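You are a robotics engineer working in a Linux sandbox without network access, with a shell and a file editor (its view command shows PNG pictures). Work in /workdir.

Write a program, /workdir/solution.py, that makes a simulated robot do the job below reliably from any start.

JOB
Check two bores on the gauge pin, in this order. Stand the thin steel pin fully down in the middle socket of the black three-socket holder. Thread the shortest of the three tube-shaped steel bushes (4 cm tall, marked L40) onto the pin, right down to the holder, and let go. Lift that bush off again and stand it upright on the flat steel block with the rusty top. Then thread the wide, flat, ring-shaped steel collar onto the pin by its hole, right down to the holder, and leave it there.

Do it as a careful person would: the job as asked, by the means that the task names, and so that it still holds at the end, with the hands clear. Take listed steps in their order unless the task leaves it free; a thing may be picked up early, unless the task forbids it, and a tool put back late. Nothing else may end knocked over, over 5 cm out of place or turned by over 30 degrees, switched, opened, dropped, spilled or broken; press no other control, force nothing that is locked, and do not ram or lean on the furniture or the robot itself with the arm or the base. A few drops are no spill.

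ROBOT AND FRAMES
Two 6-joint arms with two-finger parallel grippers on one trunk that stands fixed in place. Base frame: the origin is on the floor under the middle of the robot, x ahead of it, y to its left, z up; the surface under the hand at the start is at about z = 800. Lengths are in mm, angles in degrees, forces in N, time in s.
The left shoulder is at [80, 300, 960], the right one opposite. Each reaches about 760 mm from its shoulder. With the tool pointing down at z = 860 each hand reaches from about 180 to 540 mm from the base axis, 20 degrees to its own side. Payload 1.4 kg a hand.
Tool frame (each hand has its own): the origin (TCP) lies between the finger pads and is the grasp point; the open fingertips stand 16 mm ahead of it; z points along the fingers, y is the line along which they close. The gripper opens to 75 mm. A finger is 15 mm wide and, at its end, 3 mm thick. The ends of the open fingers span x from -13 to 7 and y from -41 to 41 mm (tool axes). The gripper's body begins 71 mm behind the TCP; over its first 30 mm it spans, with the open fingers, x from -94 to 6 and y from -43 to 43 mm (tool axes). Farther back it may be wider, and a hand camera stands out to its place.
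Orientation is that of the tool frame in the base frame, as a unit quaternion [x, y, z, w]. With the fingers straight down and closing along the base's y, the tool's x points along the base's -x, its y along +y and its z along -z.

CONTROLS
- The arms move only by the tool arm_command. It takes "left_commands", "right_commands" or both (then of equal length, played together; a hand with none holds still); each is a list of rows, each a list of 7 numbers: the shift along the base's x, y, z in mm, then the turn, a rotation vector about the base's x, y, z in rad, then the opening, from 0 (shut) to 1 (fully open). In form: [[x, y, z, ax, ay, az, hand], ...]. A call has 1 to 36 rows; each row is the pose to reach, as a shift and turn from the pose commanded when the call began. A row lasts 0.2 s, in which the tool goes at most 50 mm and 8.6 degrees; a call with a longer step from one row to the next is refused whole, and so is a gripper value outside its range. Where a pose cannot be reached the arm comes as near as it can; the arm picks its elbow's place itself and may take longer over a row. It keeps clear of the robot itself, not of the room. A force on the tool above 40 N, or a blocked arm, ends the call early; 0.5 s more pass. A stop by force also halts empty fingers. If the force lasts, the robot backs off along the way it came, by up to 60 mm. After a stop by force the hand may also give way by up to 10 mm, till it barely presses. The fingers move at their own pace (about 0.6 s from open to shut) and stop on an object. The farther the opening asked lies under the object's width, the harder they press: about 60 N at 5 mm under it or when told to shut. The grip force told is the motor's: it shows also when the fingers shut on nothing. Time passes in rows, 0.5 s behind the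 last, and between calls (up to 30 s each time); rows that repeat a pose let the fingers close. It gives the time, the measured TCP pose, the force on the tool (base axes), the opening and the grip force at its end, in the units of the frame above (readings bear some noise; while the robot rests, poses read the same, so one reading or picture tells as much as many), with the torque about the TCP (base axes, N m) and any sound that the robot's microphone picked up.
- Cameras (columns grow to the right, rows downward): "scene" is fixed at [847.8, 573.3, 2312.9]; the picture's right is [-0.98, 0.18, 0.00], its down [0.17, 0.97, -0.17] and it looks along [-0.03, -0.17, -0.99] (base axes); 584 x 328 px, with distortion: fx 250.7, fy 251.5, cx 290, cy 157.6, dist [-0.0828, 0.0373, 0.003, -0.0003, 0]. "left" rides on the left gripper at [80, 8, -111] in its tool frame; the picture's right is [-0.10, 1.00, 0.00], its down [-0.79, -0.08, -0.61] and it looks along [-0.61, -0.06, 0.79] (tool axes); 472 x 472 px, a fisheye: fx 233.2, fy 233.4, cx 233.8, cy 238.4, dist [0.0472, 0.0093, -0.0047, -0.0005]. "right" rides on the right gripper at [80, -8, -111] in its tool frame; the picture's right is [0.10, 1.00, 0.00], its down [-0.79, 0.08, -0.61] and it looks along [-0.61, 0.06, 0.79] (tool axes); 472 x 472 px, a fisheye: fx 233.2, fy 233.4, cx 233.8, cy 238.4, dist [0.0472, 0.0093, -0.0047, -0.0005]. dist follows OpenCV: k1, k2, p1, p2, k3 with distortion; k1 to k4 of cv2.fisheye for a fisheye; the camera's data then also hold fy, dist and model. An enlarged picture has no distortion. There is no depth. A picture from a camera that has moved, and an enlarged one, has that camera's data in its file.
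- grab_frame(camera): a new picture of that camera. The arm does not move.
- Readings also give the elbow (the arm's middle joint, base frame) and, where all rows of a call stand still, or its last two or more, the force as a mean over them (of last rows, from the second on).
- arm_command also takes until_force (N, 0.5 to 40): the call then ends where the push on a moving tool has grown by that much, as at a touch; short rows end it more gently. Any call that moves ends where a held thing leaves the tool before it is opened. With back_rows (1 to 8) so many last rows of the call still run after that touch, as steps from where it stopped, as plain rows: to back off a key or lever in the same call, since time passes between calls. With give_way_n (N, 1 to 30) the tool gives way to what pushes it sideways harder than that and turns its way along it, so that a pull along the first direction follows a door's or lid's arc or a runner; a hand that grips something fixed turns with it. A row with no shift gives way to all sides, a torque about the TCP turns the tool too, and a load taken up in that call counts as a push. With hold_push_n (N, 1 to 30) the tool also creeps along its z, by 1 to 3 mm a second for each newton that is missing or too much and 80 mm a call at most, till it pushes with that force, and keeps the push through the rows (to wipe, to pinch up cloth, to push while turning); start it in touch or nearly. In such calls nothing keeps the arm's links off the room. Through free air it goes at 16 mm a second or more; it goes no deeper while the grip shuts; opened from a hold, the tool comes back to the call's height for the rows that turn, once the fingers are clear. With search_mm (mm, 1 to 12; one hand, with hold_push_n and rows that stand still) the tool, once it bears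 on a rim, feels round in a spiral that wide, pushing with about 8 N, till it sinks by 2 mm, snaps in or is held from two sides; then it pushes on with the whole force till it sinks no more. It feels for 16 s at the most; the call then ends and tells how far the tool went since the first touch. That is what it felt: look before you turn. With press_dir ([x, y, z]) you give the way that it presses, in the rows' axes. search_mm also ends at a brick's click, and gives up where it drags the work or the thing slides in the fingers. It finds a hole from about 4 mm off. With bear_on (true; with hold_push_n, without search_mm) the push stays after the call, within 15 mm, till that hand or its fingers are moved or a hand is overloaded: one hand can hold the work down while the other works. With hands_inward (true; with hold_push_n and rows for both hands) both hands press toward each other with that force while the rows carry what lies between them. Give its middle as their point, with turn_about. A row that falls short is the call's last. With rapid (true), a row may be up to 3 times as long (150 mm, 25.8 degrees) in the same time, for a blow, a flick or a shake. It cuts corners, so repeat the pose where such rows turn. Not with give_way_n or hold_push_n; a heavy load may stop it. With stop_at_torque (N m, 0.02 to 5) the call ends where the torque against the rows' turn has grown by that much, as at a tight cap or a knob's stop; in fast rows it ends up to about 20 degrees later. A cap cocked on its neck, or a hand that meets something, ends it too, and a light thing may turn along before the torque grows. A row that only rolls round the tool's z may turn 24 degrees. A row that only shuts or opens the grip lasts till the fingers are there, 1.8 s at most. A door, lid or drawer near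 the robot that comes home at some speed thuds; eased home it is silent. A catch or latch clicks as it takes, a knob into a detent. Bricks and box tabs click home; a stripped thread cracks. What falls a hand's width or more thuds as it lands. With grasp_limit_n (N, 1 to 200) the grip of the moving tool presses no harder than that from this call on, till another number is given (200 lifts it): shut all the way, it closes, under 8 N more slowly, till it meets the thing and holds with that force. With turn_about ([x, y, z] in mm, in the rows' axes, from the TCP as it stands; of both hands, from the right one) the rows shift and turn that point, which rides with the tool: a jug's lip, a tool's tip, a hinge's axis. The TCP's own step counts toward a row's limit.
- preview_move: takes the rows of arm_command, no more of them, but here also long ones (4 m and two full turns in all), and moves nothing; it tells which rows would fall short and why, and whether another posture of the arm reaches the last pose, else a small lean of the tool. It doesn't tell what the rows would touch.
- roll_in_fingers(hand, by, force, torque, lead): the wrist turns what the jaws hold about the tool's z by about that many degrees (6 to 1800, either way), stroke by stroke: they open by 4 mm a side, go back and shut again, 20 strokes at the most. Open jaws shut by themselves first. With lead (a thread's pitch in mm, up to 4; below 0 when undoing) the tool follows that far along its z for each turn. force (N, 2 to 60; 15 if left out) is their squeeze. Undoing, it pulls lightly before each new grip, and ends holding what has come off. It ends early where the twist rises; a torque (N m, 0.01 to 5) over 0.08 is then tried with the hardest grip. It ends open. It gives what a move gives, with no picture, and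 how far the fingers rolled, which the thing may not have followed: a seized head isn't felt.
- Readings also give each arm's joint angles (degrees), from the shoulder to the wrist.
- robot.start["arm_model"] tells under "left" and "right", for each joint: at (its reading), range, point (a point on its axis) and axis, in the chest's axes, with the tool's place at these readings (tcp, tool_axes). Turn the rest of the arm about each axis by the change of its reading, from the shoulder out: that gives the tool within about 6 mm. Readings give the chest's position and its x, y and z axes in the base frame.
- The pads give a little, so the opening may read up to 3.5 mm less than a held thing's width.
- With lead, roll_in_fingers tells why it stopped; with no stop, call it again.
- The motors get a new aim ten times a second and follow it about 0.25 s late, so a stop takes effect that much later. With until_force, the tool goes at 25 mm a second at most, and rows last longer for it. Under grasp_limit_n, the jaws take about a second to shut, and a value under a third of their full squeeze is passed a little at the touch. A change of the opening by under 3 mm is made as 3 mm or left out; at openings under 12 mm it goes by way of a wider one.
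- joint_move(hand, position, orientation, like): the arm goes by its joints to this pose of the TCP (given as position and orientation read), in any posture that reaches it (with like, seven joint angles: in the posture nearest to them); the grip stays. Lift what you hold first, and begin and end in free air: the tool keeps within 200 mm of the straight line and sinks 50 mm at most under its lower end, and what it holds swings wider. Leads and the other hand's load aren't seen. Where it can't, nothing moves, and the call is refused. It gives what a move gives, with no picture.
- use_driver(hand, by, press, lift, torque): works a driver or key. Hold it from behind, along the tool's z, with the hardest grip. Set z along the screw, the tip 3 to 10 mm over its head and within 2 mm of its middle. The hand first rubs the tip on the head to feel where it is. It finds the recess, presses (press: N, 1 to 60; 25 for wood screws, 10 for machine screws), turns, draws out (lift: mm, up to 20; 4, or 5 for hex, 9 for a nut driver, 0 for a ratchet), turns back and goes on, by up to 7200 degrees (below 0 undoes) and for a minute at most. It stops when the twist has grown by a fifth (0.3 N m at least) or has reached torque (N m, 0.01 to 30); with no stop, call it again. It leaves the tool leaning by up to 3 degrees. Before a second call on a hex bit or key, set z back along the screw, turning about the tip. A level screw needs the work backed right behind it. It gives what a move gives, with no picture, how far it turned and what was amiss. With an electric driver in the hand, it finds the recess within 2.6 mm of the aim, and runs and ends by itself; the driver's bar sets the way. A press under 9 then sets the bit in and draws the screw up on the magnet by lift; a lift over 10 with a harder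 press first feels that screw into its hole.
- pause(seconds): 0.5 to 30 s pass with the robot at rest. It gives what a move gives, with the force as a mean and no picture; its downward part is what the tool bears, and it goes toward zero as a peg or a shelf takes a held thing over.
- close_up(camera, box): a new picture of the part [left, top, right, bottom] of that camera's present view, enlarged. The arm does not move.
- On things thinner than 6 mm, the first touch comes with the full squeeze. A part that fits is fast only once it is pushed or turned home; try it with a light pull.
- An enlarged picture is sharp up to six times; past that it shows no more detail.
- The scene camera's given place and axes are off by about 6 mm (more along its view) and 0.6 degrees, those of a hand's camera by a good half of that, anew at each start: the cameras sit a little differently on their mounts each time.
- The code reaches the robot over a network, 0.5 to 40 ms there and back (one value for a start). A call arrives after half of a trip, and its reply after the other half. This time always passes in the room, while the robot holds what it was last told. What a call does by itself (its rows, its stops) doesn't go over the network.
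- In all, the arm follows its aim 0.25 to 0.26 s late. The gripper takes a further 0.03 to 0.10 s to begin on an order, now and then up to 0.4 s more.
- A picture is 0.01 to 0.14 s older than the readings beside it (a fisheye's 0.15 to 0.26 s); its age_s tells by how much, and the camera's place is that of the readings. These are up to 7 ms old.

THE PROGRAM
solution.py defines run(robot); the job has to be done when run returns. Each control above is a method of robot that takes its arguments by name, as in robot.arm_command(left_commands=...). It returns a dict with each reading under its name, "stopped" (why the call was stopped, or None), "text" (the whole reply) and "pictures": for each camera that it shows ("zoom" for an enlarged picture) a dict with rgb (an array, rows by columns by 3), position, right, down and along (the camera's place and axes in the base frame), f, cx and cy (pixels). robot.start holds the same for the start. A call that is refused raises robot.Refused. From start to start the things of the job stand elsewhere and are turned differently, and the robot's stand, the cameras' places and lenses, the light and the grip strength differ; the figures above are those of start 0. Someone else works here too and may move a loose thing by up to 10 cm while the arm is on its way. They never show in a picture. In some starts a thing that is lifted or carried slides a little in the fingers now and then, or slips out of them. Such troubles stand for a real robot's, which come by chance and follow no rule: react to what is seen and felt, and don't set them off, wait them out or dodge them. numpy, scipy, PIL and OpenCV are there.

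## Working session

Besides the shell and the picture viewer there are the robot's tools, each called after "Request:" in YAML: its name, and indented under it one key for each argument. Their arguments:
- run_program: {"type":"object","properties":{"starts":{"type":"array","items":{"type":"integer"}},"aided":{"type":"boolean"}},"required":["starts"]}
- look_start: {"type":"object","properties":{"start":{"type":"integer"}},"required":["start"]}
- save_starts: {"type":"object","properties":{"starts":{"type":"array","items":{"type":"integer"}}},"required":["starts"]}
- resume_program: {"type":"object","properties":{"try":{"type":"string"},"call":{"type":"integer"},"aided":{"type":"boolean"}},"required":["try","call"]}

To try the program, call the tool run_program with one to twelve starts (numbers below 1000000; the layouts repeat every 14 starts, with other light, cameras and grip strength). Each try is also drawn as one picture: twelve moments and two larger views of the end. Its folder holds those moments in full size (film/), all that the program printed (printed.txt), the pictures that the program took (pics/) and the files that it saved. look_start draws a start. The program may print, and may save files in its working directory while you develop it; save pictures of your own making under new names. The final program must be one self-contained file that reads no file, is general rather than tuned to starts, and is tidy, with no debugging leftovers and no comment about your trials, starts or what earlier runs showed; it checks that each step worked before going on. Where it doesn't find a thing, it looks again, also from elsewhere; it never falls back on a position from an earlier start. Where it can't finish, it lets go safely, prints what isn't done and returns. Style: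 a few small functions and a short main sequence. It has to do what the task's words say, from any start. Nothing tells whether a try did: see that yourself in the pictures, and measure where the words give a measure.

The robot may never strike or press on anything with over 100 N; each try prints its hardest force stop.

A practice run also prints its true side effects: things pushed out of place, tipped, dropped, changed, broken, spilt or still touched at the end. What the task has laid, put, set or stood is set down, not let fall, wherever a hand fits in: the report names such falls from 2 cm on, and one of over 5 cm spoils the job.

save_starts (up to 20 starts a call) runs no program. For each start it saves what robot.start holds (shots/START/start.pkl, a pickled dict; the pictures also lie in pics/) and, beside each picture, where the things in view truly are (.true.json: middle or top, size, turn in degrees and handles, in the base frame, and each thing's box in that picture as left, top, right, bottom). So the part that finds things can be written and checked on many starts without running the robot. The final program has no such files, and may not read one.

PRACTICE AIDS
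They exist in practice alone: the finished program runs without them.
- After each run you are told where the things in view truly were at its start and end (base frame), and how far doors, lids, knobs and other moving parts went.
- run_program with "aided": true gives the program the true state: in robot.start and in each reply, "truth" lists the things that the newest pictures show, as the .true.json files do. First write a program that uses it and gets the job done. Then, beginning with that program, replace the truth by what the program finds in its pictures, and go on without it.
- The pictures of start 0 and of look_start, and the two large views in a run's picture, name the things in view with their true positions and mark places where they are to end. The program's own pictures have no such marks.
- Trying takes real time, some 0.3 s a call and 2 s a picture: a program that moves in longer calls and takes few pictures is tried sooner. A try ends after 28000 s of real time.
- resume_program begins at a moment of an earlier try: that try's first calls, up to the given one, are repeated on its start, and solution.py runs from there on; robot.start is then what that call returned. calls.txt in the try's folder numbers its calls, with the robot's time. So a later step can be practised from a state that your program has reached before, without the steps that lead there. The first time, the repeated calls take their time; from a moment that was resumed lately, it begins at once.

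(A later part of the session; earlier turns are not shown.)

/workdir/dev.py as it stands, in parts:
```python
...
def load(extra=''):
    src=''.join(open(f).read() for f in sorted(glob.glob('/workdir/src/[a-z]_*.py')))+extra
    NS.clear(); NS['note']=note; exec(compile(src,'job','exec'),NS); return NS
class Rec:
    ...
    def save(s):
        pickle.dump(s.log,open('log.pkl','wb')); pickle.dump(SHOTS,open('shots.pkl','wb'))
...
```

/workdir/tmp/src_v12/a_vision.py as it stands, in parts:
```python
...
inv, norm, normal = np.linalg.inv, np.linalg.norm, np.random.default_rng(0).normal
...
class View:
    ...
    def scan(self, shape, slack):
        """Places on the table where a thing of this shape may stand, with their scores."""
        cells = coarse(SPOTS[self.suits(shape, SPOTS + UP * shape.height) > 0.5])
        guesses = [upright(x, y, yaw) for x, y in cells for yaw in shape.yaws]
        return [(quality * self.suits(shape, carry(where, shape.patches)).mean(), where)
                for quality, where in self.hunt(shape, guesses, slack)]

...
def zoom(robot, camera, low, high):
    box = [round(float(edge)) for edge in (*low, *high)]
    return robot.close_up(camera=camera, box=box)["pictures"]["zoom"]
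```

Request:
run_program:
  starts: [500,501,502,503,504,505,506,507,508,509,510,511]

```text
start 500: the program ran to its end; ended at 425 s after 270 calls; force stops 0; side effects: none; picture: runs/060_start500/film.png
truly, at the start (base frame, mm): gauge pin middle [487.0, 126.0, 830.0], turned 157.0 degrees; middle pin socket top [379.0, 20.0, 806.0], turned -90.0 degrees; steel bush middle [439.0, -8.0, 820.0], turned -91.0 degrees; front middle pallet nest top [1473.0, 865.0, 820.0], turned -90.0 degrees; flat steel block middle [542.0, -79.0, 817.0], turned -135.0 degrees; steel collar middle [402.0, -191.0, 811.0], turned 159.0 degrees; steel bush middle [564.0, -285.0, 830.0], turned -84.0 degrees; flanged stub middle [564.0, 190.0, 822.0], turned -90.0 degrees; steel bush middle [599.0, -205.0, 825.0], turned -92.0 degrees; field meter middle [599.0, -415.0, 821.0], turned -90.0 degrees; pin holder middle [379.0, 20.0, 815.0], turned -90.0 degrees; wire brush middle [689.0, -300.0, 820.0], turned -88.0 degrees; grease tin middle [689.0, -105.0, 817.0], turned -90.0 degrees; tare key middle [652.0, 8.0, 850.0], slid to -0.0 (shut 0.0, open 2.0); demagnetiser switch middle [789.0, -344.0, 836.0], turned to -22.0 degrees (shut -22.0, open 22.0); height gauge middle [590.0, -670.0, 1047.0], turned -90.0 degrees
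truly, at the end (base frame, mm): gauge pin middle [366.0, 25.0, 836.0], turned 139.0 degrees; middle pin socket top [366.0, 25.0, 806.0], turned -89.0 degrees; steel bush middle [544.0, -79.0, 855.0], turned -81.0 degrees; front middle pallet nest top [1473.0, 865.0, 820.0], turned -90.0 degrees; flat steel block middle [542.0, -79.0, 817.0], turned -135.0 degrees; steel collar middle [364.0, 26.0, 841.0], turned -132.0 degrees; steel bush middle [564.0, -285.0, 830.0], turned -84.0 degrees; field meter middle [599.0, -415.0, 821.0], turned -90.0 degrees; flanged stub middle [564.0, 190.0, 822.0], turned -90.0 degrees; pin holder middle [366.0, 25.0, 815.0], turned -89.0 degrees; steel bush middle [599.0, -205.0, 825.0], turned -92.0 degrees
truly, parts that move: tare key slides from 0 (shut) to 2 (open) mm: -0 at the start, -0 to -0 on the way, -0 at the end; demagnetiser switch turns from -22 (shut) to 22 (open) degrees: -22 at the start, -22 to -22 on the way, -22 at the end; field meter on key slides from 0 (shut) to 2 (open) mm: -0 at the start, -0 to -0 on the way, -0 at the end
Trouble: lost sight of the bush L40
Done.

start 501: the program ran to its end; ended at 443 s after 291 calls; force stops 0; side effects: none; picture: runs/060_start501/film.png
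truly, at the start (base frame, mm): gauge pin middle [448.0, 149.0, 830.0], turned -108.0 degrees; middle pin socket top [430.0, -34.0, 806.0], turned -90.0 degrees; steel bush middle [489.0, -189.0, 820.0], turned -4.0 degrees; front middle pallet nest top [1473.0, 865.0, 820.0], turned -90.0 degrees; flat steel block middle [543.0, -38.0, 817.0], turned 44.0 degrees; steel collar middle [376.0, -192.0, 811.0], turned -73.0 degrees; steel bush middle [615.0, -339.0, 830.0], turned -84.0 degrees; steel bush middle [650.0, -259.0, 825.0], turned -92.0 degrees; pin holder middle [430.0, -34.0, 815.0], turned -90.0 degrees; flanged stub middle [615.0, 136.0, 822.0], turned -90.0 degrees; field meter on key middle [599.0, -507.0, 841.0], slid to -0.0 (shut 0.0, open 2.0); field meter middle [650.0, -469.0, 821.0], turned -90.0 degrees; wire brush middle [740.0, -354.0, 820.0], turned -88.0 degrees; grease tin middle [740.0, -159.0, 817.0], turned -90.0 degrees; demagnetiser switch middle [789.0, -344.0, 836.0], turned to -22.0 degrees (shut -22.0, open 22.0); tare key middle [703.0, -46.0, 850.0], slid to -0.0 (shut 0.0, open 2.0)
truly, at the end (base frame, mm): gauge pin middle [419.0, -29.0, 836.0], turned -126.0 degrees; middle pin socket top [419.0, -29.0, 806.0], turned -90.0 degrees; steel bush middle [544.0, -38.0, 855.0], turned -13.0 degrees; front middle pallet nest top [1473.0, 865.0, 820.0], turned -90.0 degrees; flat steel block middle [543.0, -38.0, 817.0], turned 43.0 degrees; steel collar middle [419.0, -29.0, 841.0], turned -14.0 degrees; steel bush middle [615.0, -339.0, 830.0], turned -84.0 degrees; gauge on button middle [531.0, -688.0, 1093.0], slid to -0.0 (shut 0.0, open 4.0); gauge probe middle [565.0, -670.0, 1055.0], slid to 0.0 (shut 0.0, open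 105.0); pin holder middle [419.0, -29.0, 815.0], turned -90.0 degrees
truly, parts that move: field meter on key slides from 0 (shut) to 2 (open) mm: -0 at the start, -0 to -0 on the way, -0 at the end; demagnetiser switch turns from -22 (shut) to 22 (open) degrees: -22 at the start, -22 to -22 on the way, -22 at the end; tare key slides from 0 (shut) to 2 (open) mm: -0 at the start, -0 to -0 on the way, -0 at the end; gauge probe slides from 0 (shut) to 105 (open) mm: 0 at the start, 0 to 0 on the way, 0 at the end; gauge on button slides from 0 (shut) to 4 (open) mm: -0 at the start, -0 to -0 on the way, -0 at the end
Trouble: the right arm was stopped: stopped in row 11 (right hand): the held thing left the tool; the commanded pose is now the measured one
Done.

start 502: the program ran to its end; ended at 402 s after 245 calls; force stops 0; side effects: none; picture: runs/060_start502/film.png
truly, at the start (base frame, mm): gauge pin middle [489.0, 211.0, 830.0], turned 60.0 degrees; middle pin socket top [426.0, 70.0, 806.0], turned -90.0 degrees; steel bush middle [522.0, -75.0, 820.0], turned 162.0 degrees; front middle pallet nest top [1523.0, 915.0, 820.0], turned -90.0 degrees; flat steel block middle [528.0, 111.0, 817.0], turned -104.0 degrees; steel collar middle [404.0, -151.0, 811.0], turned -111.0 degrees; field meter on key middle [595.0, -403.0, 841.0], slid to -0.0 (shut 0.0, open 2.0); steel bush middle [611.0, -235.0, 830.0], turned -84.0 degrees; flanged stub middle [611.0, 240.0, 822.0], turned -90.0 degrees; pin holder middle [426.0, 70.0, 815.0], turned -90.0 degrees; field meter middle [646.0, -365.0, 821.0], turned -90.0 degrees; steel bush middle [646.0, -155.0, 825.0], turned -92.0 degrees; wire brush middle [736.0, -250.0, 820.0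], turned -88.0 degrees; tare key middle [699.0, 58.0, 850.0], slid to -0.0 (shut 0.0, open 2.0); height gauge middle [640.0, -620.0, 1047.0], turned -90.0 degrees; grease tin middle [736.0, -55.0, 817.0], turned -90.0 degrees
truly, at the end (base frame, mm): gauge pin middle [418.0, 77.0, 836.0], turned 46.0 degrees; middle pin socket top [418.0, 77.0, 806.0], turned -89.0 degrees; steel bush middle [528.0, 110.0, 855.0], turned -159.0 degrees; front middle pallet nest top [1523.0, 915.0, 820.0], turned -90.0 degrees; flat steel block middle [528.0, 111.0, 817.0], turned -104.0 degrees; steel collar middle [418.0, 77.0, 841.0], turned -58.0 degrees; field meter on key middle [595.0, -403.0, 841.0], slid to -0.0 (shut 0.0, open 2.0); pin holder middle [418.0, 77.0, 815.0], turned -89.0 degrees; steel bush middle [611.0, -235.0, 830.0], turned -84.0 degrees; field meter middle [646.0, -365.0, 821.0], turned -90.0 degrees; flanged stub middle [611.0, 240.0, 822.0], turned -90.0 degrees
truly, parts that move: field meter on key slides from 0 (shut) to 2 (open) mm: -0 at the start, -0 to -0 on the way, -0 at the end; tare key slides from 0 (shut) to 2 (open) mm: -0 at the start, -0 to -0 on the way, -0 at the end; gauge probe slides from 0 (shut) to 105 (open) mm: 0 at the start, 0 to 0 on the way, 0 at the end; demagnetiser switch turns from -22 (shut) to 22 (open) degrees: -22 at the start, -22 to -22 on the way, -22 at the end
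Trouble: lost sight of the bush L40
Done.

start 503: the program ran to its end; ended at 420 s after 259 calls; force stops 0; side effects: none; picture: runs/060_start503/film.png
truly, at the start (base frame, mm): gauge pin middle [495.0, 127.0, 830.0], turned -130.0 degrees; middle pin socket top [430.0, 73.0, 806.0], turned -90.0 degrees; steel bush middle [497.0, -87.0, 820.0], turned -17.0 degrees; front middle pallet nest top [1473.0, 865.0, 820.0], turned -90.0 degrees; flat steel block middle [607.0, -7.0, 817.0], turned 132.0 degrees; steel collar middle [469.0, -168.0, 811.0], turned -24.0 degrees; flanged stub middle [615.0, 243.0, 822.0], turned -90.0 degrees; steel bush middle [615.0, -232.0, 830.0], turned -84.0 degrees; pin holder middle [430.0, 73.0, 815.0], turned -90.0 degrees; field meter middle [650.0, -362.0, 821.0], turned -90.0 degrees; steel bush middle [650.0, -152.0, 825.0], turned -92.0 degrees; wire brush middle [740.0, -247.0, 820.0], turned -88.0 degrees; tare key middle [703.0, 61.0, 850.0], slid to -0.0 (shut 0.0, open 2.0); demagnetiser switch middle [789.0, -344.0, 836.0], turned to -22.0 degrees (shut -22.0, open 22.0); height gauge middle [590.0, -670.0, 1047.0], turned -90.0 degrees; grease tin middle [740.0, -52.0, 817.0], turned -90.0 degrees
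truly, at the end (base frame, mm): gauge pin middle [418.0, 74.0, 836.0], turned -139.0 degrees; middle pin socket top [418.0, 75.0, 806.0], turned -92.0 degrees; steel bush middle [608.0, -7.0, 855.0], turned -18.0 degrees; front middle pallet nest top [1473.0, 865.0, 820.0], turned -90.0 degrees; flat steel block middle [607.0, -7.0, 817.0], turned 132.0 degrees; steel collar middle [418.0, 74.0, 841.0], turned 33.0 degrees; pin holder middle [418.0, 75.0, 815.0], turned -92.0 degrees; flanged stub middle [615.0, 243.0, 822.0], turned -90.0 degrees; steel bush middle [615.0, -232.0, 830.0], turned -84.0 degrees; gauge on button middle [531.0, -688.0, 1093.0], slid to -0.0 (shut 0.0, open 4.0); gauge probe middle [565.0, -670.0, 1055.0], slid to 0.0 (shut 0.0, open 105.0); field meter middle [650.0, -362.0, 821.0], turned -90.0 degrees
truly, parts that move: tare key slides from 0 (shut) to 2 (open) mm: -0 at the start, -0 to -0 on the way, -0 at the end; demagnetiser switch turns from -22 (shut) to 22 (open) degrees: -22 at the start, -22 to -22 on the way, -22 at the end; gauge probe slides from 0 (shut) to 105 (open) mm: 0 at the start, 0 to 0 on the way, 0 at the end; field meter on key slides from 0 (shut) to 2 (open) mm: -0 at the start, -0 to -0 on the way, -0 at the end; gauge on button slides from 0 (shut) to 4 (open) mm: -0 at the start, -0 to -0 on the way, -0 at the end
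Trouble: lost sight of the bush L40
Done.

start 504: the program ran to its end; ended at 400 s after 255 calls; force stops 0; side effects: none; picture: runs/060_start504/film.png
truly, at the start (base frame, mm): gauge pin middle [478.0, 142.0, 830.0], turned 94.0 degrees; middle pin socket top [430.0, 118.0, 806.0], turned -90.0 degrees; steel bush middle [485.0, 2.0, 820.0], turned -141.0 degrees; front middle pallet nest top [1473.0, 865.0, 820.0], turned -90.0 degrees; flat steel block middle [573.0, 157.0, 817.0], turned 96.0 degrees; steel collar middle [339.0, -143.0, 811.0], turned 75.0 degrees; pin holder middle [430.0, 118.0, 815.0], turned -90.0 degrees; field meter on key middle [599.0, -355.0, 841.0], slid to -0.0 (shut 0.0, open 2.0); flanged stub middle [615.0, 288.0, 822.0], turned -90.0 degrees; steel bush middle [615.0, -187.0, 830.0], turned -84.0 degrees; field meter middle [650.0, -317.0, 821.0], turned -90.0 degrees; steel bush middle [650.0, -107.0, 825.0], turned -92.0 degrees; wire brush middle [740.0, -202.0, 820.0], turned -88.0 degrees; tare key middle [703.0, 106.0, 850.0], slid to -0.0 (shut 0.0, open 2.0); demagnetiser switch middle [789.0, -344.0, 836.0], turned to -22.0 degrees (shut -22.0, open 22.0); height gauge middle [590.0, -670.0, 1047.0], turned -90.0 degrees
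truly, at the end (base frame, mm): gauge pin middle [418.0, 125.0, 836.0], turned 77.0 degrees; middle pin socket top [418.0, 125.0, 806.0], turned -90.0 degrees; steel bush middle [573.0, 157.0, 855.0], turned -120.0 degrees; front middle pallet nest top [1473.0, 865.0, 820.0], turned -90.0 degrees; flat steel block middle [573.0, 157.0, 817.0], turned 96.0 degrees; steel collar middle [417.0, 125.0, 841.0], turned 58.0 degrees; pin holder middle [418.0, 125.0, 815.0], turned -90.0 degrees; field meter on key middle [599.0, -355.0, 841.0], slid to -0.0 (shut 0.0, open 2.0); flanged stub middle [615.0, 288.0, 822.0], turned -90.0 degrees; gauge on button middle [531.0, -688.0, 1093.0], slid to -0.0 (shut 0.0, open 4.0); gauge probe middle [565.0, -670.0, 1055.0], slid to 0.0 (shut 0.0, open 105.0)
truly, parts that move: field meter on key slides from 0 (shut) to 2 (open) mm: -0 at the start, -0 to -0 on the way, -0 at the end; tare key slides from 0 (shut) to 2 (open) mm: -0 at the start, -0 to -0 on the way, -0 at the end; demagnetiser switch turns from -22 (shut) to 22 (open) degrees: -22 at the start, -22 to -22 on the way, -22 at the end; gauge probe slides from 0 (shut) to 105 (open) mm: 0 at the start, 0 to 0 on the way, 0 at the end; gauge on button slides from 0 (shut) to 4 (open) mm: -0 at the start, -0 to -0 on the way, -0 at the end
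Done.

start 505: the program ran to its end; ended at 376 s after 248 calls; force stops 0; side effects: none; picture: runs/060_start505/film.png
truly, at the start (base frame, mm): gauge pin middle [526.0, 228.0, 830.0], turned 148.0 degrees; middle pin socket top [380.0, 128.0, 806.0], turned -90.0 degrees; steel bush middle [458.0, -21.0, 820.0], turned -90.0 degrees; flat steel block middle [545.0, 38.0, 817.0], turned 102.0 degrees; steel collar middle [430.0, -97.0, 811.0], turned -124.0 degrees; field meter on key middle [549.0, -345.0, 841.0], slid to -0.0 (shut 0.0, open 2.0); flanged stub middle [565.0, 298.0, 822.0], turned -90.0 degrees; pin holder middle [380.0, 128.0, 815.0], turned -90.0 degrees; field meter middle [600.0, -307.0, 821.0], turned -90.0 degrees; steel bush middle [565.0, -177.0, 830.0], turned -84.0 degrees; steel bush middle [600.0, -97.0, 825.0], turned -92.0 degrees; wire brush middle [690.0, -192.0, 820.0], turned -88.0 degrees; tare key middle [653.0, 116.0, 850.0], slid to -0.0 (shut 0.0, open 2.0); demagnetiser switch middle [739.0, -344.0, 836.0], turned to -22.0 degrees (shut -22.0, open 22.0); height gauge middle [540.0, -670.0, 1047.0], turned -90.0 degrees; parts scale middle [783.0, 188.0, 834.0], turned -90.0 degrees
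truly, at the end (base frame, mm): gauge pin middle [371.0, 127.0, 836.0], turned 130.0 degrees; middle pin socket top [371.0, 127.0, 806.0], turned -90.0 degrees; steel bush middle [548.0, 40.0, 855.0], turned -99.0 degrees; flat steel block middle [545.0, 38.0, 817.0], turned 102.0 degrees; steel collar middle [374.0, 126.0, 841.0], turned -69.0 degrees; pin holder middle [371.0, 127.0, 815.0], turned -90.0 degrees; field meter on key middle [549.0, -345.0, 841.0], slid to -0.0 (shut 0.0, open 2.0); flanged stub middle [565.0, 298.0, 822.0], turned -90.0 degrees; gauge zero button middle [481.0, -652.0, 1093.0], slid to -0.0 (shut 0.0, open 4.0); gauge probe middle [515.0, -670.0, 1055.0], slid to 0.0 (shut 0.0, open 105.0); gauge on button middle [481.0, -688.0, 1093.0], slid to -0.0 (shut 0.0, open 4.0); field meter middle [600.0, -307.0, 821.0], turned -90.0 degrees; height gauge middle [540.0, -670.0, 1047.0], turned -90.0 degrees; steel bush middle [565.0, -177.0, 830.0], turned -84.0 degrees; gauge lever middle [460.0, -724.0, 1157.0], turned to 0.0 degrees (shut 0.0, open 70.0)
truly, parts that move: field meter on key slides from 0 (shut) to 2 (open) mm: -0 at the start, -0 to -0 on the way, -0 at the end; tare key slides from 0 (shut) to 2 (open) mm: -0 at the start, -0 to -0 on the way, -0 at the end; demagnetiser switch turns from -22 (shut) to 22 (open) degrees: -22 at the start, -22 to -22 on the way, -22 at the end; gauge zero button slides from 0 (shut) to 4 (open) mm: -0 at the start, -0 to -0 on the way, -0 at the end; gauge probe slides from 0 (shut) to 105 (open) mm: 0 at the start, 0 to 0 on the way, 0 at the end; gauge on button slides from 0 (shut) to 4 (open) mm: -0 at the start, -0 to -0 on the way, -0 at the end; gauge lever turns from 0 (shut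) to 70 (open) degrees: 0 at the start, 0 to 0 on the way, 0 at the end
Done.

start 506: the program ran to its end; ended at 382 s after 250 calls; force stops 0; side effects: none; picture: runs/060_start506/film.png
truly, at the start (base frame, mm): gauge pin middle [447.0, 123.0, 830.0], turned -3.0 degrees; middle pin socket top [380.0, 11.0, 806.0], turned -90.0 degrees; steel bush middle [545.0, -68.0, 820.0], turned -77.0 degrees; front middle pallet nest top [1423.0, 815.0, 820.0], turned -90.0 degrees; flat steel block middle [485.0, 27.0, 817.0], turned -74.0 degrees; steel collar middle [395.0, -267.0, 811.0], turned -177.0 degrees; steel bush middle [565.0, -294.0, 830.0], turned -84.0 degrees; flanged stub middle [565.0, 181.0, 822.0], turned -90.0 degrees; steel bush middle [600.0, -214.0, 825.0], turned -92.0 degrees; field meter middle [600.0, -424.0, 821.0], turned -90.0 degrees; pin holder middle [380.0, 11.0, 815.0], turned -90.0 degrees; wire brush middle [690.0, -309.0, 820.0], turned -88.0 degrees; grease tin middle [690.0, -114.0, 817.0], turned -90.0 degrees; demagnetiser switch middle [739.0, -394.0, 836.0], turned to -22.0 degrees (shut -22.0, open 22.0); tare key middle [653.0, -1.0, 850.0], slid to -0.0 (shut 0.0, open 2.0)
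truly, at the end (base frame, mm): gauge pin middle [366.0, 24.0, 836.0], turned -20.0 degrees; middle pin socket top [367.0, 23.0, 806.0], turned -89.0 degrees; steel bush middle [485.0, 28.0, 855.0], turned -48.0 degrees; front middle pallet nest top [1423.0, 815.0, 820.0], turned -90.0 degrees; flat steel block middle [485.0, 27.0, 817.0], turned -74.0 degrees; steel collar middle [367.0, 22.0, 841.0], turned -105.0 degrees; field meter on key middle [549.0, -462.0, 841.0], slid to -0.0 (shut 0.0, open 2.0); steel bush middle [565.0, -294.0, 830.0], turned -84.0 degrees; field meter middle [600.0, -424.0, 821.0], turned -90.0 degrees; gauge zero button middle [481.0, -702.0, 1093.0], slid to -0.0 (shut 0.0, open 4.0); steel bush middle [600.0, -214.0, 825.0], turned -92.0 degrees; flanged stub middle [565.0, 181.0, 822.0], turned -90.0 degrees; pin holder middle [367.0, 23.0, 815.0], turned -89.0 degrees; gauge probe middle [515.0, -720.0, 1055.0], slid to 0.0 (shut 0.0, open 105.0); gauge on button middle [481.0, -738.0, 1093.0], slid to -0.0 (shut 0.0, open 4.0)
truly, parts that move: demagnetiser switch turns from -22 (shut) to 22 (open) degrees: -22 at the start, -22 to -22 on the way, -22 at the end; tare key slides from 0 (shut) to 2 (open) mm: -0 at the start, -0 to -0 on the way, -0 at the end; field meter on key slides from 0 (shut) to 2 (open) mm: -0 at the start, -0 to -0 on the way, -0 at the end; gauge zero button slides from 0 (shut) to 4 (open) mm: -0 at the start, -0 to -0 on the way, -0 at the end; gauge probe slides from 0 (shut) to 105 (open) mm: 0 at the start, 0 to 0 on the way, 0 at the end; gauge on button slides from 0 (shut) to 4 (open) mm: -0 at the start, -0 to -0 on the way, -0 at the end
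Done.

start 507: the program ran to its end; ended at 361 s after 244 calls; force stops 0; side effects: none; picture: runs/060_start507/film.png
truly, at the start (base frame, mm): gauge pin middle [572.0, 290.0, 830.0], turned -88.0 degrees; middle pin socket top [480.0, 133.0, 806.0], turned -90.0 degrees; steel bush middle [645.0, -31.0, 820.0], turned -84.0 degrees; front middle pallet nest top [1523.0, 865.0, 820.0], turned -90.0 degrees; flat steel block middle [559.0, 157.0, 817.0], turned 73.0 degrees; steel collar middle [488.0, -17.0, 811.0], turned -76.0 degrees; field meter on key middle [649.0, -340.0, 841.0], slid to -0.0 (shut 0.0, open 2.0); steel bush middle [665.0, -172.0, 830.0], turned -84.0 degrees; field meter middle [700.0, -302.0, 821.0], turned -90.0 degrees; steel bush middle [700.0, -92.0, 825.0], turned -92.0 degrees; wire brush middle [790.0, -187.0, 820.0], turned -88.0 degrees; pin holder middle [480.0, 133.0, 815.0], turned -90.0 degrees; demagnetiser switch middle [839.0, -344.0, 836.0], turned to -22.0 degrees (shut -22.0, open 22.0)
truly, at the end (base frame, mm): gauge pin middle [470.0, 139.0, 836.0], turned -104.0 degrees; middle pin socket top [471.0, 139.0, 806.0], turned -90.0 degrees; steel bush middle [560.0, 156.0, 855.0], turned -64.0 degrees; front middle pallet nest top [1523.0, 865.0, 820.0], turned -90.0 degrees; flat steel block middle [559.0, 157.0, 817.0], turned 73.0 degrees; steel collar middle [474.0, 138.0, 841.0], turned -61.0 degrees; pin holder middle [471.0, 139.0, 815.0], turned -90.0 degrees; field meter on key middle [649.0, -340.0, 841.0], slid to -0.0 (shut 0.0, open 2.0)
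truly, parts that move: field meter on key slides from 0 (shut) to 2 (open) mm: -0 at the start, -0 to -0 on the way, -0 at the end; demagnetiser switch turns from -22 (shut) to 22 (open) degrees: -22 at the start, -22 to -22 on the way, -22 at the end; tare key slides from 0 (shut) to 2 (open) mm: -0 at the start, -0 to -0 on the way, -0 at the end
Done.

start 508: the program ran to its end; ended at 384 s after 257 calls; force stops 0; side effects: none; picture: runs/060_start508/film.png
truly, at the start (base frame, mm): gauge pin middle [390.0, 141.0, 830.0], turned 141.0 degrees; middle pin socket top [358.0, 20.0, 806.0], turned -90.0 degrees; steel bush middle [410.0, -190.0, 820.0], turned 115.0 degrees; front middle pallet nest top [1473.0, 865.0, 820.0], turned -90.0 degrees; flat steel block middle [540.0, 28.0, 817.0], turned 112.0 degrees; steel collar middle [362.0, -95.0, 811.0], turned 103.0 degrees; steel bush middle [543.0, -285.0, 830.0], turned -84.0 degrees; flanged stub middle [543.0, 190.0, 822.0], turned -90.0 degrees; field meter on key middle [527.0, -453.0, 841.0], slid to -0.0 (shut 0.0, open 2.0); steel bush middle [578.0, -205.0, 825.0], turned -92.0 degrees; field meter middle [578.0, -415.0, 821.0], turned -90.0 degrees; wire brush middle [668.0, -300.0, 820.0], turned -88.0 degrees; pin holder middle [358.0, 20.0, 815.0], turned -90.0 degrees; grease tin middle [668.0, -105.0, 817.0], turned -90.0 degrees; tare key middle [631.0, 8.0, 850.0], slid to -0.0 (shut 0.0, open 2.0); demagnetiser switch middle [789.0, -344.0, 836.0], turned to -22.0 degrees (shut -22.0, open 22.0)
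truly, at the end (base frame, mm): gauge pin middle [345.0, 26.0, 836.0], turned 126.0 degrees; middle pin socket top [345.0, 26.0, 806.0], turned -90.0 degrees; steel bush middle [542.0, 30.0, 855.0], turned 133.0 degrees; front middle pallet nest top [1473.0, 865.0, 820.0], turned -90.0 degrees; flat steel block middle [540.0, 28.0, 817.0], turned 112.0 degrees; steel collar middle [344.0, 26.0, 841.0], turned 73.0 degrees; field meter on key middle [527.0, -453.0, 841.0], slid to -0.0 (shut 0.0, open 2.0); steel bush middle [543.0, -285.0, 830.0], turned -84.0 degrees; field meter middle [578.0, -415.0, 821.0], turned -90.0 degrees; flanged stub middle [543.0, 190.0, 822.0], turned -90.0 degrees; pin holder middle [345.0, 26.0, 815.0], turned -90.0 degrees; steel bush middle [578.0, -205.0, 825.0], turned -92.0 degrees; gauge on button middle [531.0, -688.0, 1093.0], slid to -0.0 (shut 0.0, open 4.0); gauge probe middle [565.0, -670.0, 1055.0], slid to 0.0 (shut 0.0, open 105.0)
truly, parts that move: field meter on key slides from 0 (shut) to 2 (open) mm: -0 at the start, -0 to -0 on the way, -0 at the end; tare key slides from 0 (shut) to 2 (open) mm: -0 at the start, -0 to -0 on the way, -0 at the end; demagnetiser switch turns from -22 (shut) to 22 (open) degrees: -22 at the start, -22 to -22 on the way, -22 at the end; gauge probe slides from 0 (shut) to 105 (open) mm: 0 at the start, 0 to 0 on the way, 0 at the end; gauge on button slides from 0 (shut) to 4 (open) mm: -0 at the start, -0 to -0 on the way, -0 at the end
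Done.

start 509: the program ran to its end; ended at 380 s after 243 calls; force stops 0; side effects: none; picture: runs/060_start509/film.png
truly, at the start (base frame, mm): gauge pin middle [471.0, 229.0, 830.0], turned 108.0 degrees; middle pin socket top [380.0, 46.0, 806.0], turned -90.0 degrees; steel bush middle [456.0, -27.0, 820.0], turned 50.0 degrees; front middle pallet nest top [1423.0, 815.0, 820.0], turned -90.0 degrees; flat steel block middle [483.0, 77.0, 817.0], turned -44.0 degrees; steel collar middle [404.0, -105.0, 811.0], turned 5.0 degrees; steel bush middle [565.0, -259.0, 830.0], turned -84.0 degrees; flanged stub middle [565.0, 216.0, 822.0], turned -90.0 degrees; field meter middle [600.0, -389.0, 821.0], turned -90.0 degrees; steel bush middle [600.0, -179.0, 825.0], turned -92.0 degrees; pin holder middle [380.0, 46.0, 815.0], turned -90.0 degrees; wire brush middle [690.0, -274.0, 820.0], turned -88.0 degrees; demagnetiser switch middle [739.0, -394.0, 836.0], turned to -22.0 degrees (shut -22.0, open 22.0); tare key middle [653.0, 34.0, 850.0], slid to -0.0 (shut 0.0, open 2.0); grease tin middle [690.0, -79.0, 817.0], turned -90.0 degrees; parts scale middle [783.0, 106.0, 834.0], turned -90.0 degrees
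truly, at the end (base frame, mm): gauge pin middle [371.0, 55.0, 836.0], turned 78.0 degrees; middle pin socket top [371.0, 55.0, 806.0], turned -90.0 degrees; steel bush middle [485.0, 72.0, 855.0], turned 76.0 degrees; front middle pallet nest top [1423.0, 815.0, 820.0], turned -90.0 degrees; flat steel block middle [483.0, 77.0, 817.0], turned -44.0 degrees; steel collar middle [372.0, 54.0, 841.0], turned 54.0 degrees; steel bush middle [565.0, -259.0, 830.0], turned -84.0 degrees; field meter middle [600.0, -389.0, 821.0], turned -90.0 degrees; pin holder middle [371.0, 55.0, 815.0], turned -90.0 degrees; flanged stub middle [565.0, 216.0, 822.0], turned -90.0 degrees; gauge zero button middle [481.0, -702.0, 1093.0], slid to -0.0 (shut 0.0, open 4.0); gauge probe middle [515.0, -720.0, 1055.0], slid to 0.0 (shut 0.0, open 105.0); gauge on button middle [481.0, -738.0, 1093.0], slid to -0.0 (shut 0.0, open 4.0)
truly, parts that move: demagnetiser switch turns from -22 (shut) to 22 (open) degrees: -22 at the start, -22 to -22 on the way, -22 at the end; tare key slides from 0 (shut) to 2 (open) mm: -0 at the start, -0 to -0 on the way, -0 at the end; gauge probe slides from 0 (shut) to 105 (open) mm: 0 at the start, 0 to 0 on the way, 0 at the end; field meter on key slides from 0 (shut) to 2 (open) mm: -0 at the start, -0 to -0 on the way, -0 at the end; gauge zero button slides from 0 (shut) to 4 (open) mm: -0 at the start, -0 to -0 on the way, -0 at the end; gauge on button slides from 0 (shut) to 4 (open) mm: -0 at the start, -0 to -0 on the way, -0 at the end
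Done.

start 510: the program ran to its end; ended at 369 s after 245 calls; force stops 0; side effects: none; picture: runs/060_start510/film.png
truly, at the start (base frame, mm): gauge pin middle [555.0, 208.0, 830.0], turned -8.0 degrees; middle pin socket top [430.0, 85.0, 806.0], turned -90.0 degrees; steel bush middle [597.0, -36.0, 820.0], turned 66.0 degrees; front middle pallet nest top [1473.0, 815.0, 820.0], turned -90.0 degrees; flat steel block middle [522.0, 128.0, 817.0], turned -23.0 degrees; steel collar middle [462.0, -99.0, 811.0], turned 79.0 degrees; field meter on key middle [599.0, -388.0, 841.0], slid to -0.0 (shut 0.0, open 2.0); pin holder middle [430.0, 85.0, 815.0], turned -90.0 degrees; flanged stub middle [615.0, 255.0, 822.0], turned -90.0 degrees; steel bush middle [615.0, -220.0, 830.0], turned -84.0 degrees; field meter middle [650.0, -350.0, 821.0], turned -90.0 degrees; steel bush middle [650.0, -140.0, 825.0], turned -92.0 degrees; wire brush middle [740.0, -235.0, 820.0], turned -88.0 degrees; tare key middle [703.0, 73.0, 850.0], slid to -0.0 (shut 0.0, open 2.0); demagnetiser switch middle [789.0, -394.0, 836.0], turned to -22.0 degrees (shut -22.0, open 22.0); grease tin middle [740.0, -40.0, 817.0], turned -90.0 degrees
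truly, at the end (base frame, mm): gauge pin middle [422.0, 89.0, 836.0], turned -27.0 degrees; middle pin socket top [422.0, 89.0, 806.0], turned -92.0 degrees; steel bush middle [525.0, 128.0, 855.0], turned 79.0 degrees; front middle pallet nest top [1473.0, 815.0, 820.0], turned -90.0 degrees; flat steel block middle [522.0, 128.0, 817.0], turned -23.0 degrees; steel collar middle [422.0, 90.0, 841.0], turned 124.0 degrees; field meter on key middle [599.0, -388.0, 841.0], slid to -0.0 (shut 0.0, open 2.0); pin holder middle [422.0, 89.0, 815.0], turned -92.0 degrees; flanged stub middle [615.0, 255.0, 822.0], turned -90.0 degrees; steel bush middle [615.0, -220.0, 830.0], turned -84.0 degrees; field meter middle [650.0, -350.0, 821.0], turned -90.0 degrees; gauge zero button middle [531.0, -702.0, 1093.0], slid to -0.0 (shut 0.0, open 4.0)
truly, parts that move: field meter on key slides from 0 (shut) to 2 (open) mm: -0 at the start, -0 to -0 on the way, -0 at the end; tare key slides from 0 (shut) to 2 (open) mm: -0 at the start, -0 to -0 on the way, -0 at the end; demagnetiser switch turns from -22 (shut) to 22 (open) degrees: -22 at the start, -22 to -22 on the way, -22 at the end; gauge zero button slides from 0 (shut) to 4 (open) mm: -0 at the start, -0 to -0 on the way, -0 at the end
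Done.

start 511: the program ran to its end; ended at 376 s after 250 calls; force stops 0; side effects: none; picture: runs/060_start511/film.png
truly, at the start (base frame, mm): gauge pin middle [555.0, 142.0, 830.0], turned 12.0 degrees; middle pin socket top [430.0, 45.0, 806.0], turned -90.0 degrees; steel bush middle [584.0, -115.0, 820.0], turned -169.0 degrees; front middle pallet nest top [1473.0, 865.0, 820.0], turned -90.0 degrees; flat steel block middle [562.0, -17.0, 817.0], turned 91.0 degrees; steel collar middle [403.0, -188.0, 811.0], turned 89.0 degrees; steel bush middle [615.0, -260.0, 830.0], turned -84.0 degrees; field meter on key middle [599.0, -428.0, 841.0], slid to -0.0 (shut 0.0, open 2.0); flanged stub middle [615.0, 215.0, 822.0], turned -90.0 degrees; pin holder middle [430.0, 45.0, 815.0], turned -90.0 degrees; field meter middle [650.0, -390.0, 821.0], turned -90.0 degrees; steel bush middle [650.0, -180.0, 825.0], turned -92.0 degrees; wire brush middle [740.0, -275.0, 820.0], turned -88.0 degrees; demagnetiser switch middle [789.0, -344.0, 836.0], turned to -22.0 degrees (shut -22.0, open 22.0); tare key middle [703.0, 33.0, 850.0], slid to -0.0 (shut 0.0, open 2.0); grease tin middle [740.0, -80.0, 817.0], turned -90.0 degrees
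truly, at the end (base frame, mm): gauge pin middle [420.0, 49.0, 836.0], turned -4.0 degrees; middle pin socket top [420.0, 49.0, 806.0], turned -91.0 degrees; steel bush middle [561.0, -18.0, 855.0], turned 171.0 degrees; front middle pallet nest top [1473.0, 865.0, 820.0], turned -90.0 degrees; flat steel block middle [562.0, -17.0, 817.0], turned 91.0 degrees; steel collar middle [420.0, 48.0, 841.0], turned 146.0 degrees; field meter on key middle [599.0, -428.0, 841.0], slid to -0.0 (shut 0.0, open 2.0); pin holder middle [420.0, 49.0, 815.0], turned -91.0 degrees; steel bush middle [615.0, -260.0, 830.0], turned -84.0 degrees; gauge on button middle [531.0, -688.0, 1093.0], slid to -0.0 (shut 0.0, open 4.0); field meter middle [650.0, -390.0, 821.0], turned -90.0 degrees; flanged stub middle [615.0, 215.0, 822.0], turned -90.0 degrees
truly, parts that move: field meter on key slides from 0 (shut) to 2 (open) mm: -0 at the start, -0 to -0 on the way, -0 at the end; demagnetiser switch turns from -22 (shut) to 22 (open) degrees: -22 at the start, -22 to -22 on the way, -22 at the end; tare key slides from 0 (shut) to 2 (open) mm: -0 at the start, -0 to -0 on the way, -0 at the end; gauge on button slides from 0 (shut) to 4 (open) mm: -0 at the start, -0 to -0 on the way, -0 at the end
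Done.
```

```bash
cd /workdir; python - <<'E'
import glob,json,os
from PIL import Image, ImageDraw
rows=[]
for s in (500,502,503):
    d=f'runs/060_start{s}'
    fs=sorted(glob.glob(d+'/pics/*zoom.png'))
    sc=[Image.open(f).size[0]!=Image.open(f).size[1] for f in fs]
    starts=[i for i in range(1,len(fs)) if sc[i] and not sc[i-1]]
    print(s,[os.path.basename(fs[i])[:3] for i in starts],[starts[k+1]-starts[k] for k in range(len(starts)-1)],len(fs))
    k=min(range(len(starts)-1),key=lambda k:starts[k+1]-starts[k])
    rows.append([f for f,c in zip(fs[starts[k]:starts[k+1]],sc[starts[k]:starts[k+1]]) if not c][-4:])
W=Image.new('RGB',(4*300,3*300))
for r,fs in enumerate(rows):
    for c,f in enumerate(fs):
        im=Image.open(f).convert('RGB').resize((300,300)); ImageDraw.Draw(im).text((4,4),f[5:].replace('/pics/',' '),fill='yellow'); W.paste(im,(300*c,300*r))
W.save('tmp/a.png')
E
```

```text
500 ['013', '099', '124', '187', '244'] [33, 8, 24, 22] 111
502 ['013', '094', '116', '168', '223'] [30, 6, 20, 20] 97
503 ['013', '093', '115', '173', '230'] [31, 6, 23, 20] 105
```

View /workdir/tmp/a.png

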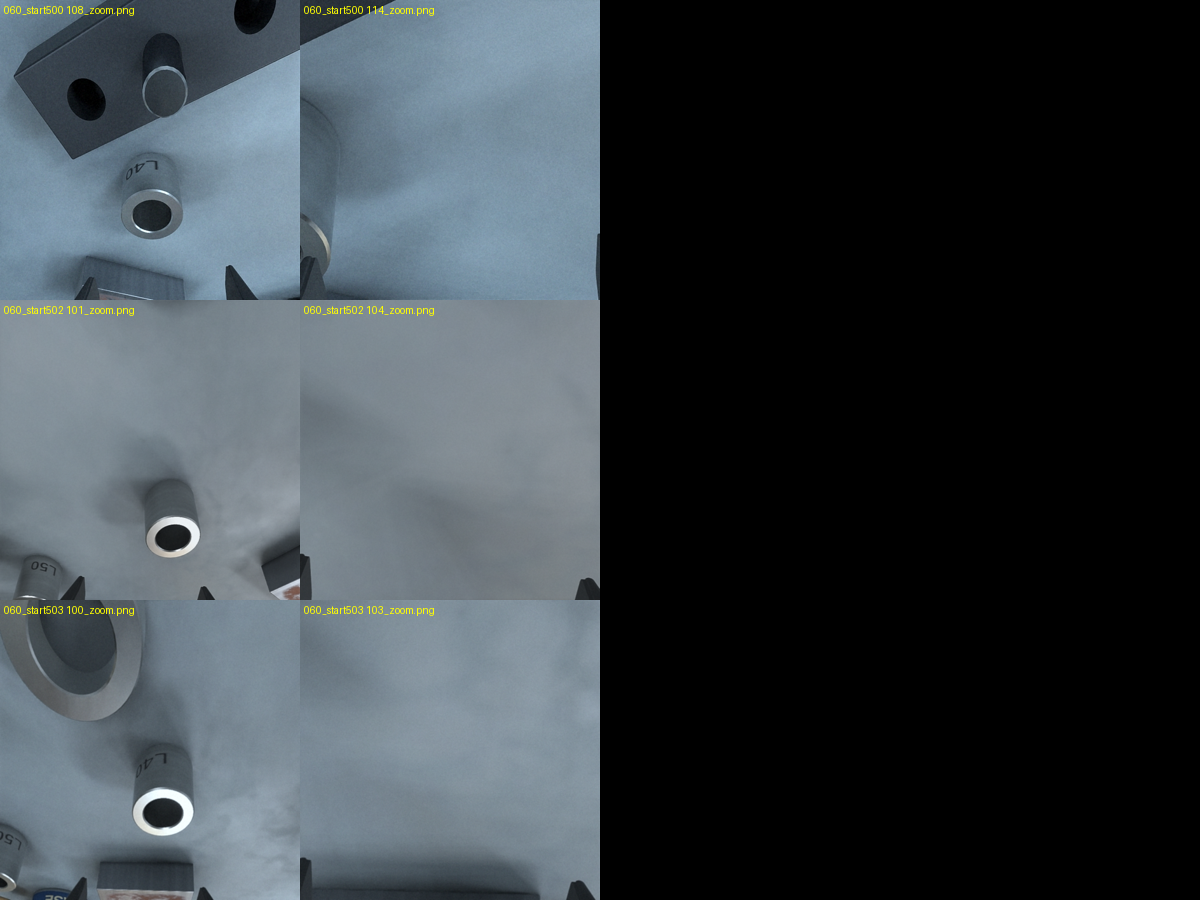

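```bash
cd /workdir; cat > tmp/t74.py <<'E'
import glob,json,os,sys,numpy as np
from PIL import Image, ImageDraw
sys.path.insert(0,'/workdir')
import dev
NS=dev.load(); NS['note']=lambda *a,**k:None
run=sys.argv[1]
def groups(d):
    fs=sorted(glob.glob(d+'/pics/*zoom.png'))
    sc=[Image.open(f).size[0]!=Image.open(f).size[1] for f in fs]
    starts=[i for i in range(1,len(fs)) if sc[i] and not sc[i-1]]
    return fs,sc,starts
def bushes(tiles):
    out=[]
    for f in tiles:
        p=json.load(open(f[:-4]+'.json')); p['rgb']=np.array(Image.open(f).convert('RGB'))
        v=NS['View'](p,NS['camera_pose'](p))
        out+=[(q,w[:2,3].round()) for q,w in v.scan(NS['BUSH'],(10,2)) if q>0.55]
    keep=[]
    for q,p in sorted(out,key=lambda o:-o[0]):
        if all(np.linalg.norm(p-k)>15 for k in keep): keep.append(p)
    return sorted(k.tolist() for k in keep)
for s in sys.argv[2:]:
    fs,sc,st=groups(f'runs/{run}_start{s}')
    for k in (1,2):
        print(s,k,bushes([f for f,c in zip(fs[st[k]:st[k+1]],sc[st[k]:st[k+1]]) if c]))
ds=sorted(glob.glob(f'runs/{run}_start*')); S=200
W=Image.new('RGB',(6*S,((len(ds)+1)//2)*S))
for i,d in enumerate(ds):
    fs,sc,st=groups(d)
    for j,f in enumerate((fs[st[-2]-1],fs[st[-1]-1],fs[-1])):
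        im=Image.open(f).convert('RGB').resize((S,S)); ImageDraw.Draw(im).text((4,4),d[-3:],fill='yellow'); W.paste(im,(S*(3*(i%2)+j),S*(i//2)))
W.save('tmp/a.png')
E
python tmp/t74.py 060 500 502 503
```

```text
500 1 [[451.0, -9.0], [576.0, 193.0], [578.0, -291.0], [613.0, -208.0]]
500 2 [[441.0, -61.0], [576.0, 193.0], [577.0, -292.0], [613.0, -209.0]]
502 1 [[514.0, -98.0], [603.0, -268.0], [604.0, 222.0], [638.0, -181.0]]
502 2 [[470.0, -187.0], [603.0, -267.0], [604.0, 222.0], [637.0, -182.0]]
503 1 [[503.0, -89.0], [618.0, 244.0], [622.0, -240.0], [657.0, -156.0]]
503 2 [[416.0, -71.0], [622.0, -240.0], [657.0, -156.0]]
```

View /workdir/tmp/a.png

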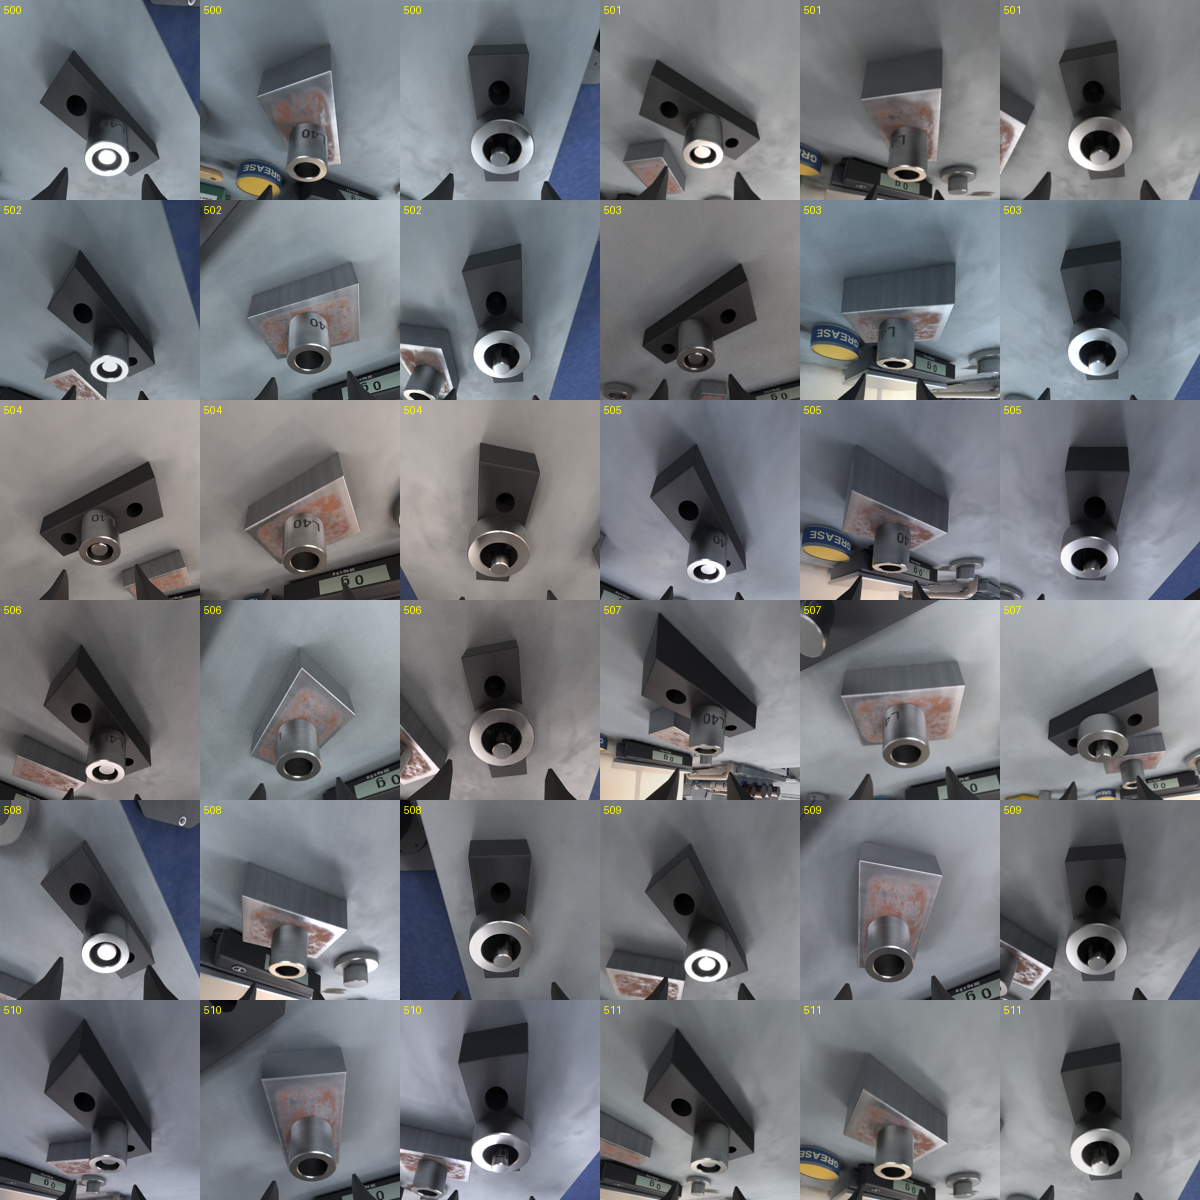

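Request:
run_program:
  starts: [512,513]

```text
start 512: the program ran to its end; ended at 340 s after 255 calls; force stops 0; side effects: none; picture: runs/061_start512/film.png
truly, at the start (base frame, mm): gauge pin middle [557.0, 298.0, 830.0], turned 126.0 degrees; middle pin socket top [480.0, 122.0, 806.0], turned -90.0 degrees; steel bush middle [551.0, 18.0, 820.0], turned -105.0 degrees; front middle pallet nest top [1523.0, 865.0, 820.0], turned -90.0 degrees; flat steel block middle [621.0, 142.0, 817.0], turned -100.0 degrees; steel collar middle [444.0, -54.0, 811.0], turned 82.0 degrees; steel bush middle [665.0, -183.0, 830.0], turned -84.0 degrees; field meter middle [700.0, -313.0, 821.0], turned -90.0 degrees; steel bush middle [700.0, -103.0, 825.0], turned -92.0 degrees; wire brush middle [790.0, -198.0, 820.0], turned -88.0 degrees; pin holder middle [480.0, 122.0, 815.0], turned -90.0 degrees; demagnetiser switch middle [839.0, -344.0, 836.0], turned to -22.0 degrees (shut -22.0, open 22.0)
truly, at the end (base frame, mm): gauge pin middle [470.0, 126.0, 836.0], turned 103.0 degrees; middle pin socket top [470.0, 126.0, 806.0], turned -90.0 degrees; steel bush middle [621.0, 142.0, 855.0], turned -98.0 degrees; front middle pallet nest top [1523.0, 865.0, 820.0], turned -90.0 degrees; flat steel block middle [621.0, 142.0, 817.0], turned -100.0 degrees; steel collar middle [470.0, 126.0, 841.0], turned 53.0 degrees; pin holder middle [470.0, 126.0, 815.0], turned -90.0 degrees
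truly, parts that move: demagnetiser switch turns from -22 (shut) to 22 (open) degrees: -22 at the start, -22 to -22 on the way, -22 at the end; field meter on key slides from 0 (shut) to 2 (open) mm: -0 at the start, -0 to -0 on the way, -0 at the end; tare key slides from 0 (shut) to 2 (open) mm: -0 at the start, -0 to -0 on the way, -0 at the end
Done.

start 513: the program ran to its end; ended at 355 s after 246 calls; force stops 0; side effects: none; picture: runs/061_start513/film.png
truly, at the start (base frame, mm): gauge pin middle [453.0, 156.0, 830.0], turned -3.0 degrees; middle pin socket top [419.0, 70.0, 806.0], turned -90.0 degrees; steel bush middle [516.0, -88.0, 820.0], turned 50.0 degrees; front middle pallet nest top [1523.0, 915.0, 820.0], turned -90.0 degrees; flat steel block middle [569.0, 71.0, 817.0], turned 85.0 degrees; steel collar middle [429.0, -204.0, 811.0], turned -91.0 degrees; field meter on key middle [588.0, -403.0, 841.0], slid to -0.0 (shut 0.0, open 2.0); steel bush middle [604.0, -235.0, 830.0], turned -84.0 degrees; flanged stub middle [604.0, 240.0, 822.0], turned -90.0 degrees; pin holder middle [419.0, 70.0, 815.0], turned -90.0 degrees; field meter middle [639.0, -365.0, 821.0], turned -90.0 degrees; steel bush middle [639.0, -155.0, 825.0], turned -92.0 degrees; wire brush middle [729.0, -250.0, 820.0], turned -88.0 degrees; tare key middle [692.0, 58.0, 850.0], slid to -0.0 (shut 0.0, open 2.0); height gauge middle [640.0, -620.0, 1047.0], turned -90.0 degrees; grease tin middle [729.0, -55.0, 817.0], turned -90.0 degrees
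truly, at the end (base frame, mm): gauge pin middle [407.0, 81.0, 836.0], turned -35.0 degrees; middle pin socket top [407.0, 81.0, 806.0], turned -90.0 degrees; steel bush middle [571.0, 71.0, 855.0], turned 80.0 degrees; front middle pallet nest top [1523.0, 915.0, 820.0], turned -90.0 degrees; flat steel block middle [569.0, 71.0, 817.0], turned 85.0 degrees; steel collar middle [405.0, 82.0, 841.0], turned -28.0 degrees; field meter on key middle [588.0, -403.0, 841.0], slid to -0.0 (shut 0.0, open 2.0); pin holder middle [407.0, 81.0, 815.0], turned -90.0 degrees; steel bush middle [604.0, -235.0, 830.0], turned -84.0 degrees; field meter middle [639.0, -365.0, 821.0], turned -90.0 degrees; flanged stub middle [604.0, 240.0, 822.0], turned -90.0 degrees
truly, parts that move: field meter on key slides from 0 (shut) to 2 (open) mm: -0 at the start, -0 to -0 on the way, -0 at the end; tare key slides from 0 (shut) to 2 (open) mm: -0 at the start, -0 to -0 on the way, -0 at the end; gauge probe slides from 0 (shut) to 105 (open) mm: 0 at the start, 0 to 0 on the way, 0 at the end; demagnetiser switch turns from -22 (shut) to 22 (open) degrees: -22 at the start, -22 to -22 on the way, -22 at the end
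Done.
```

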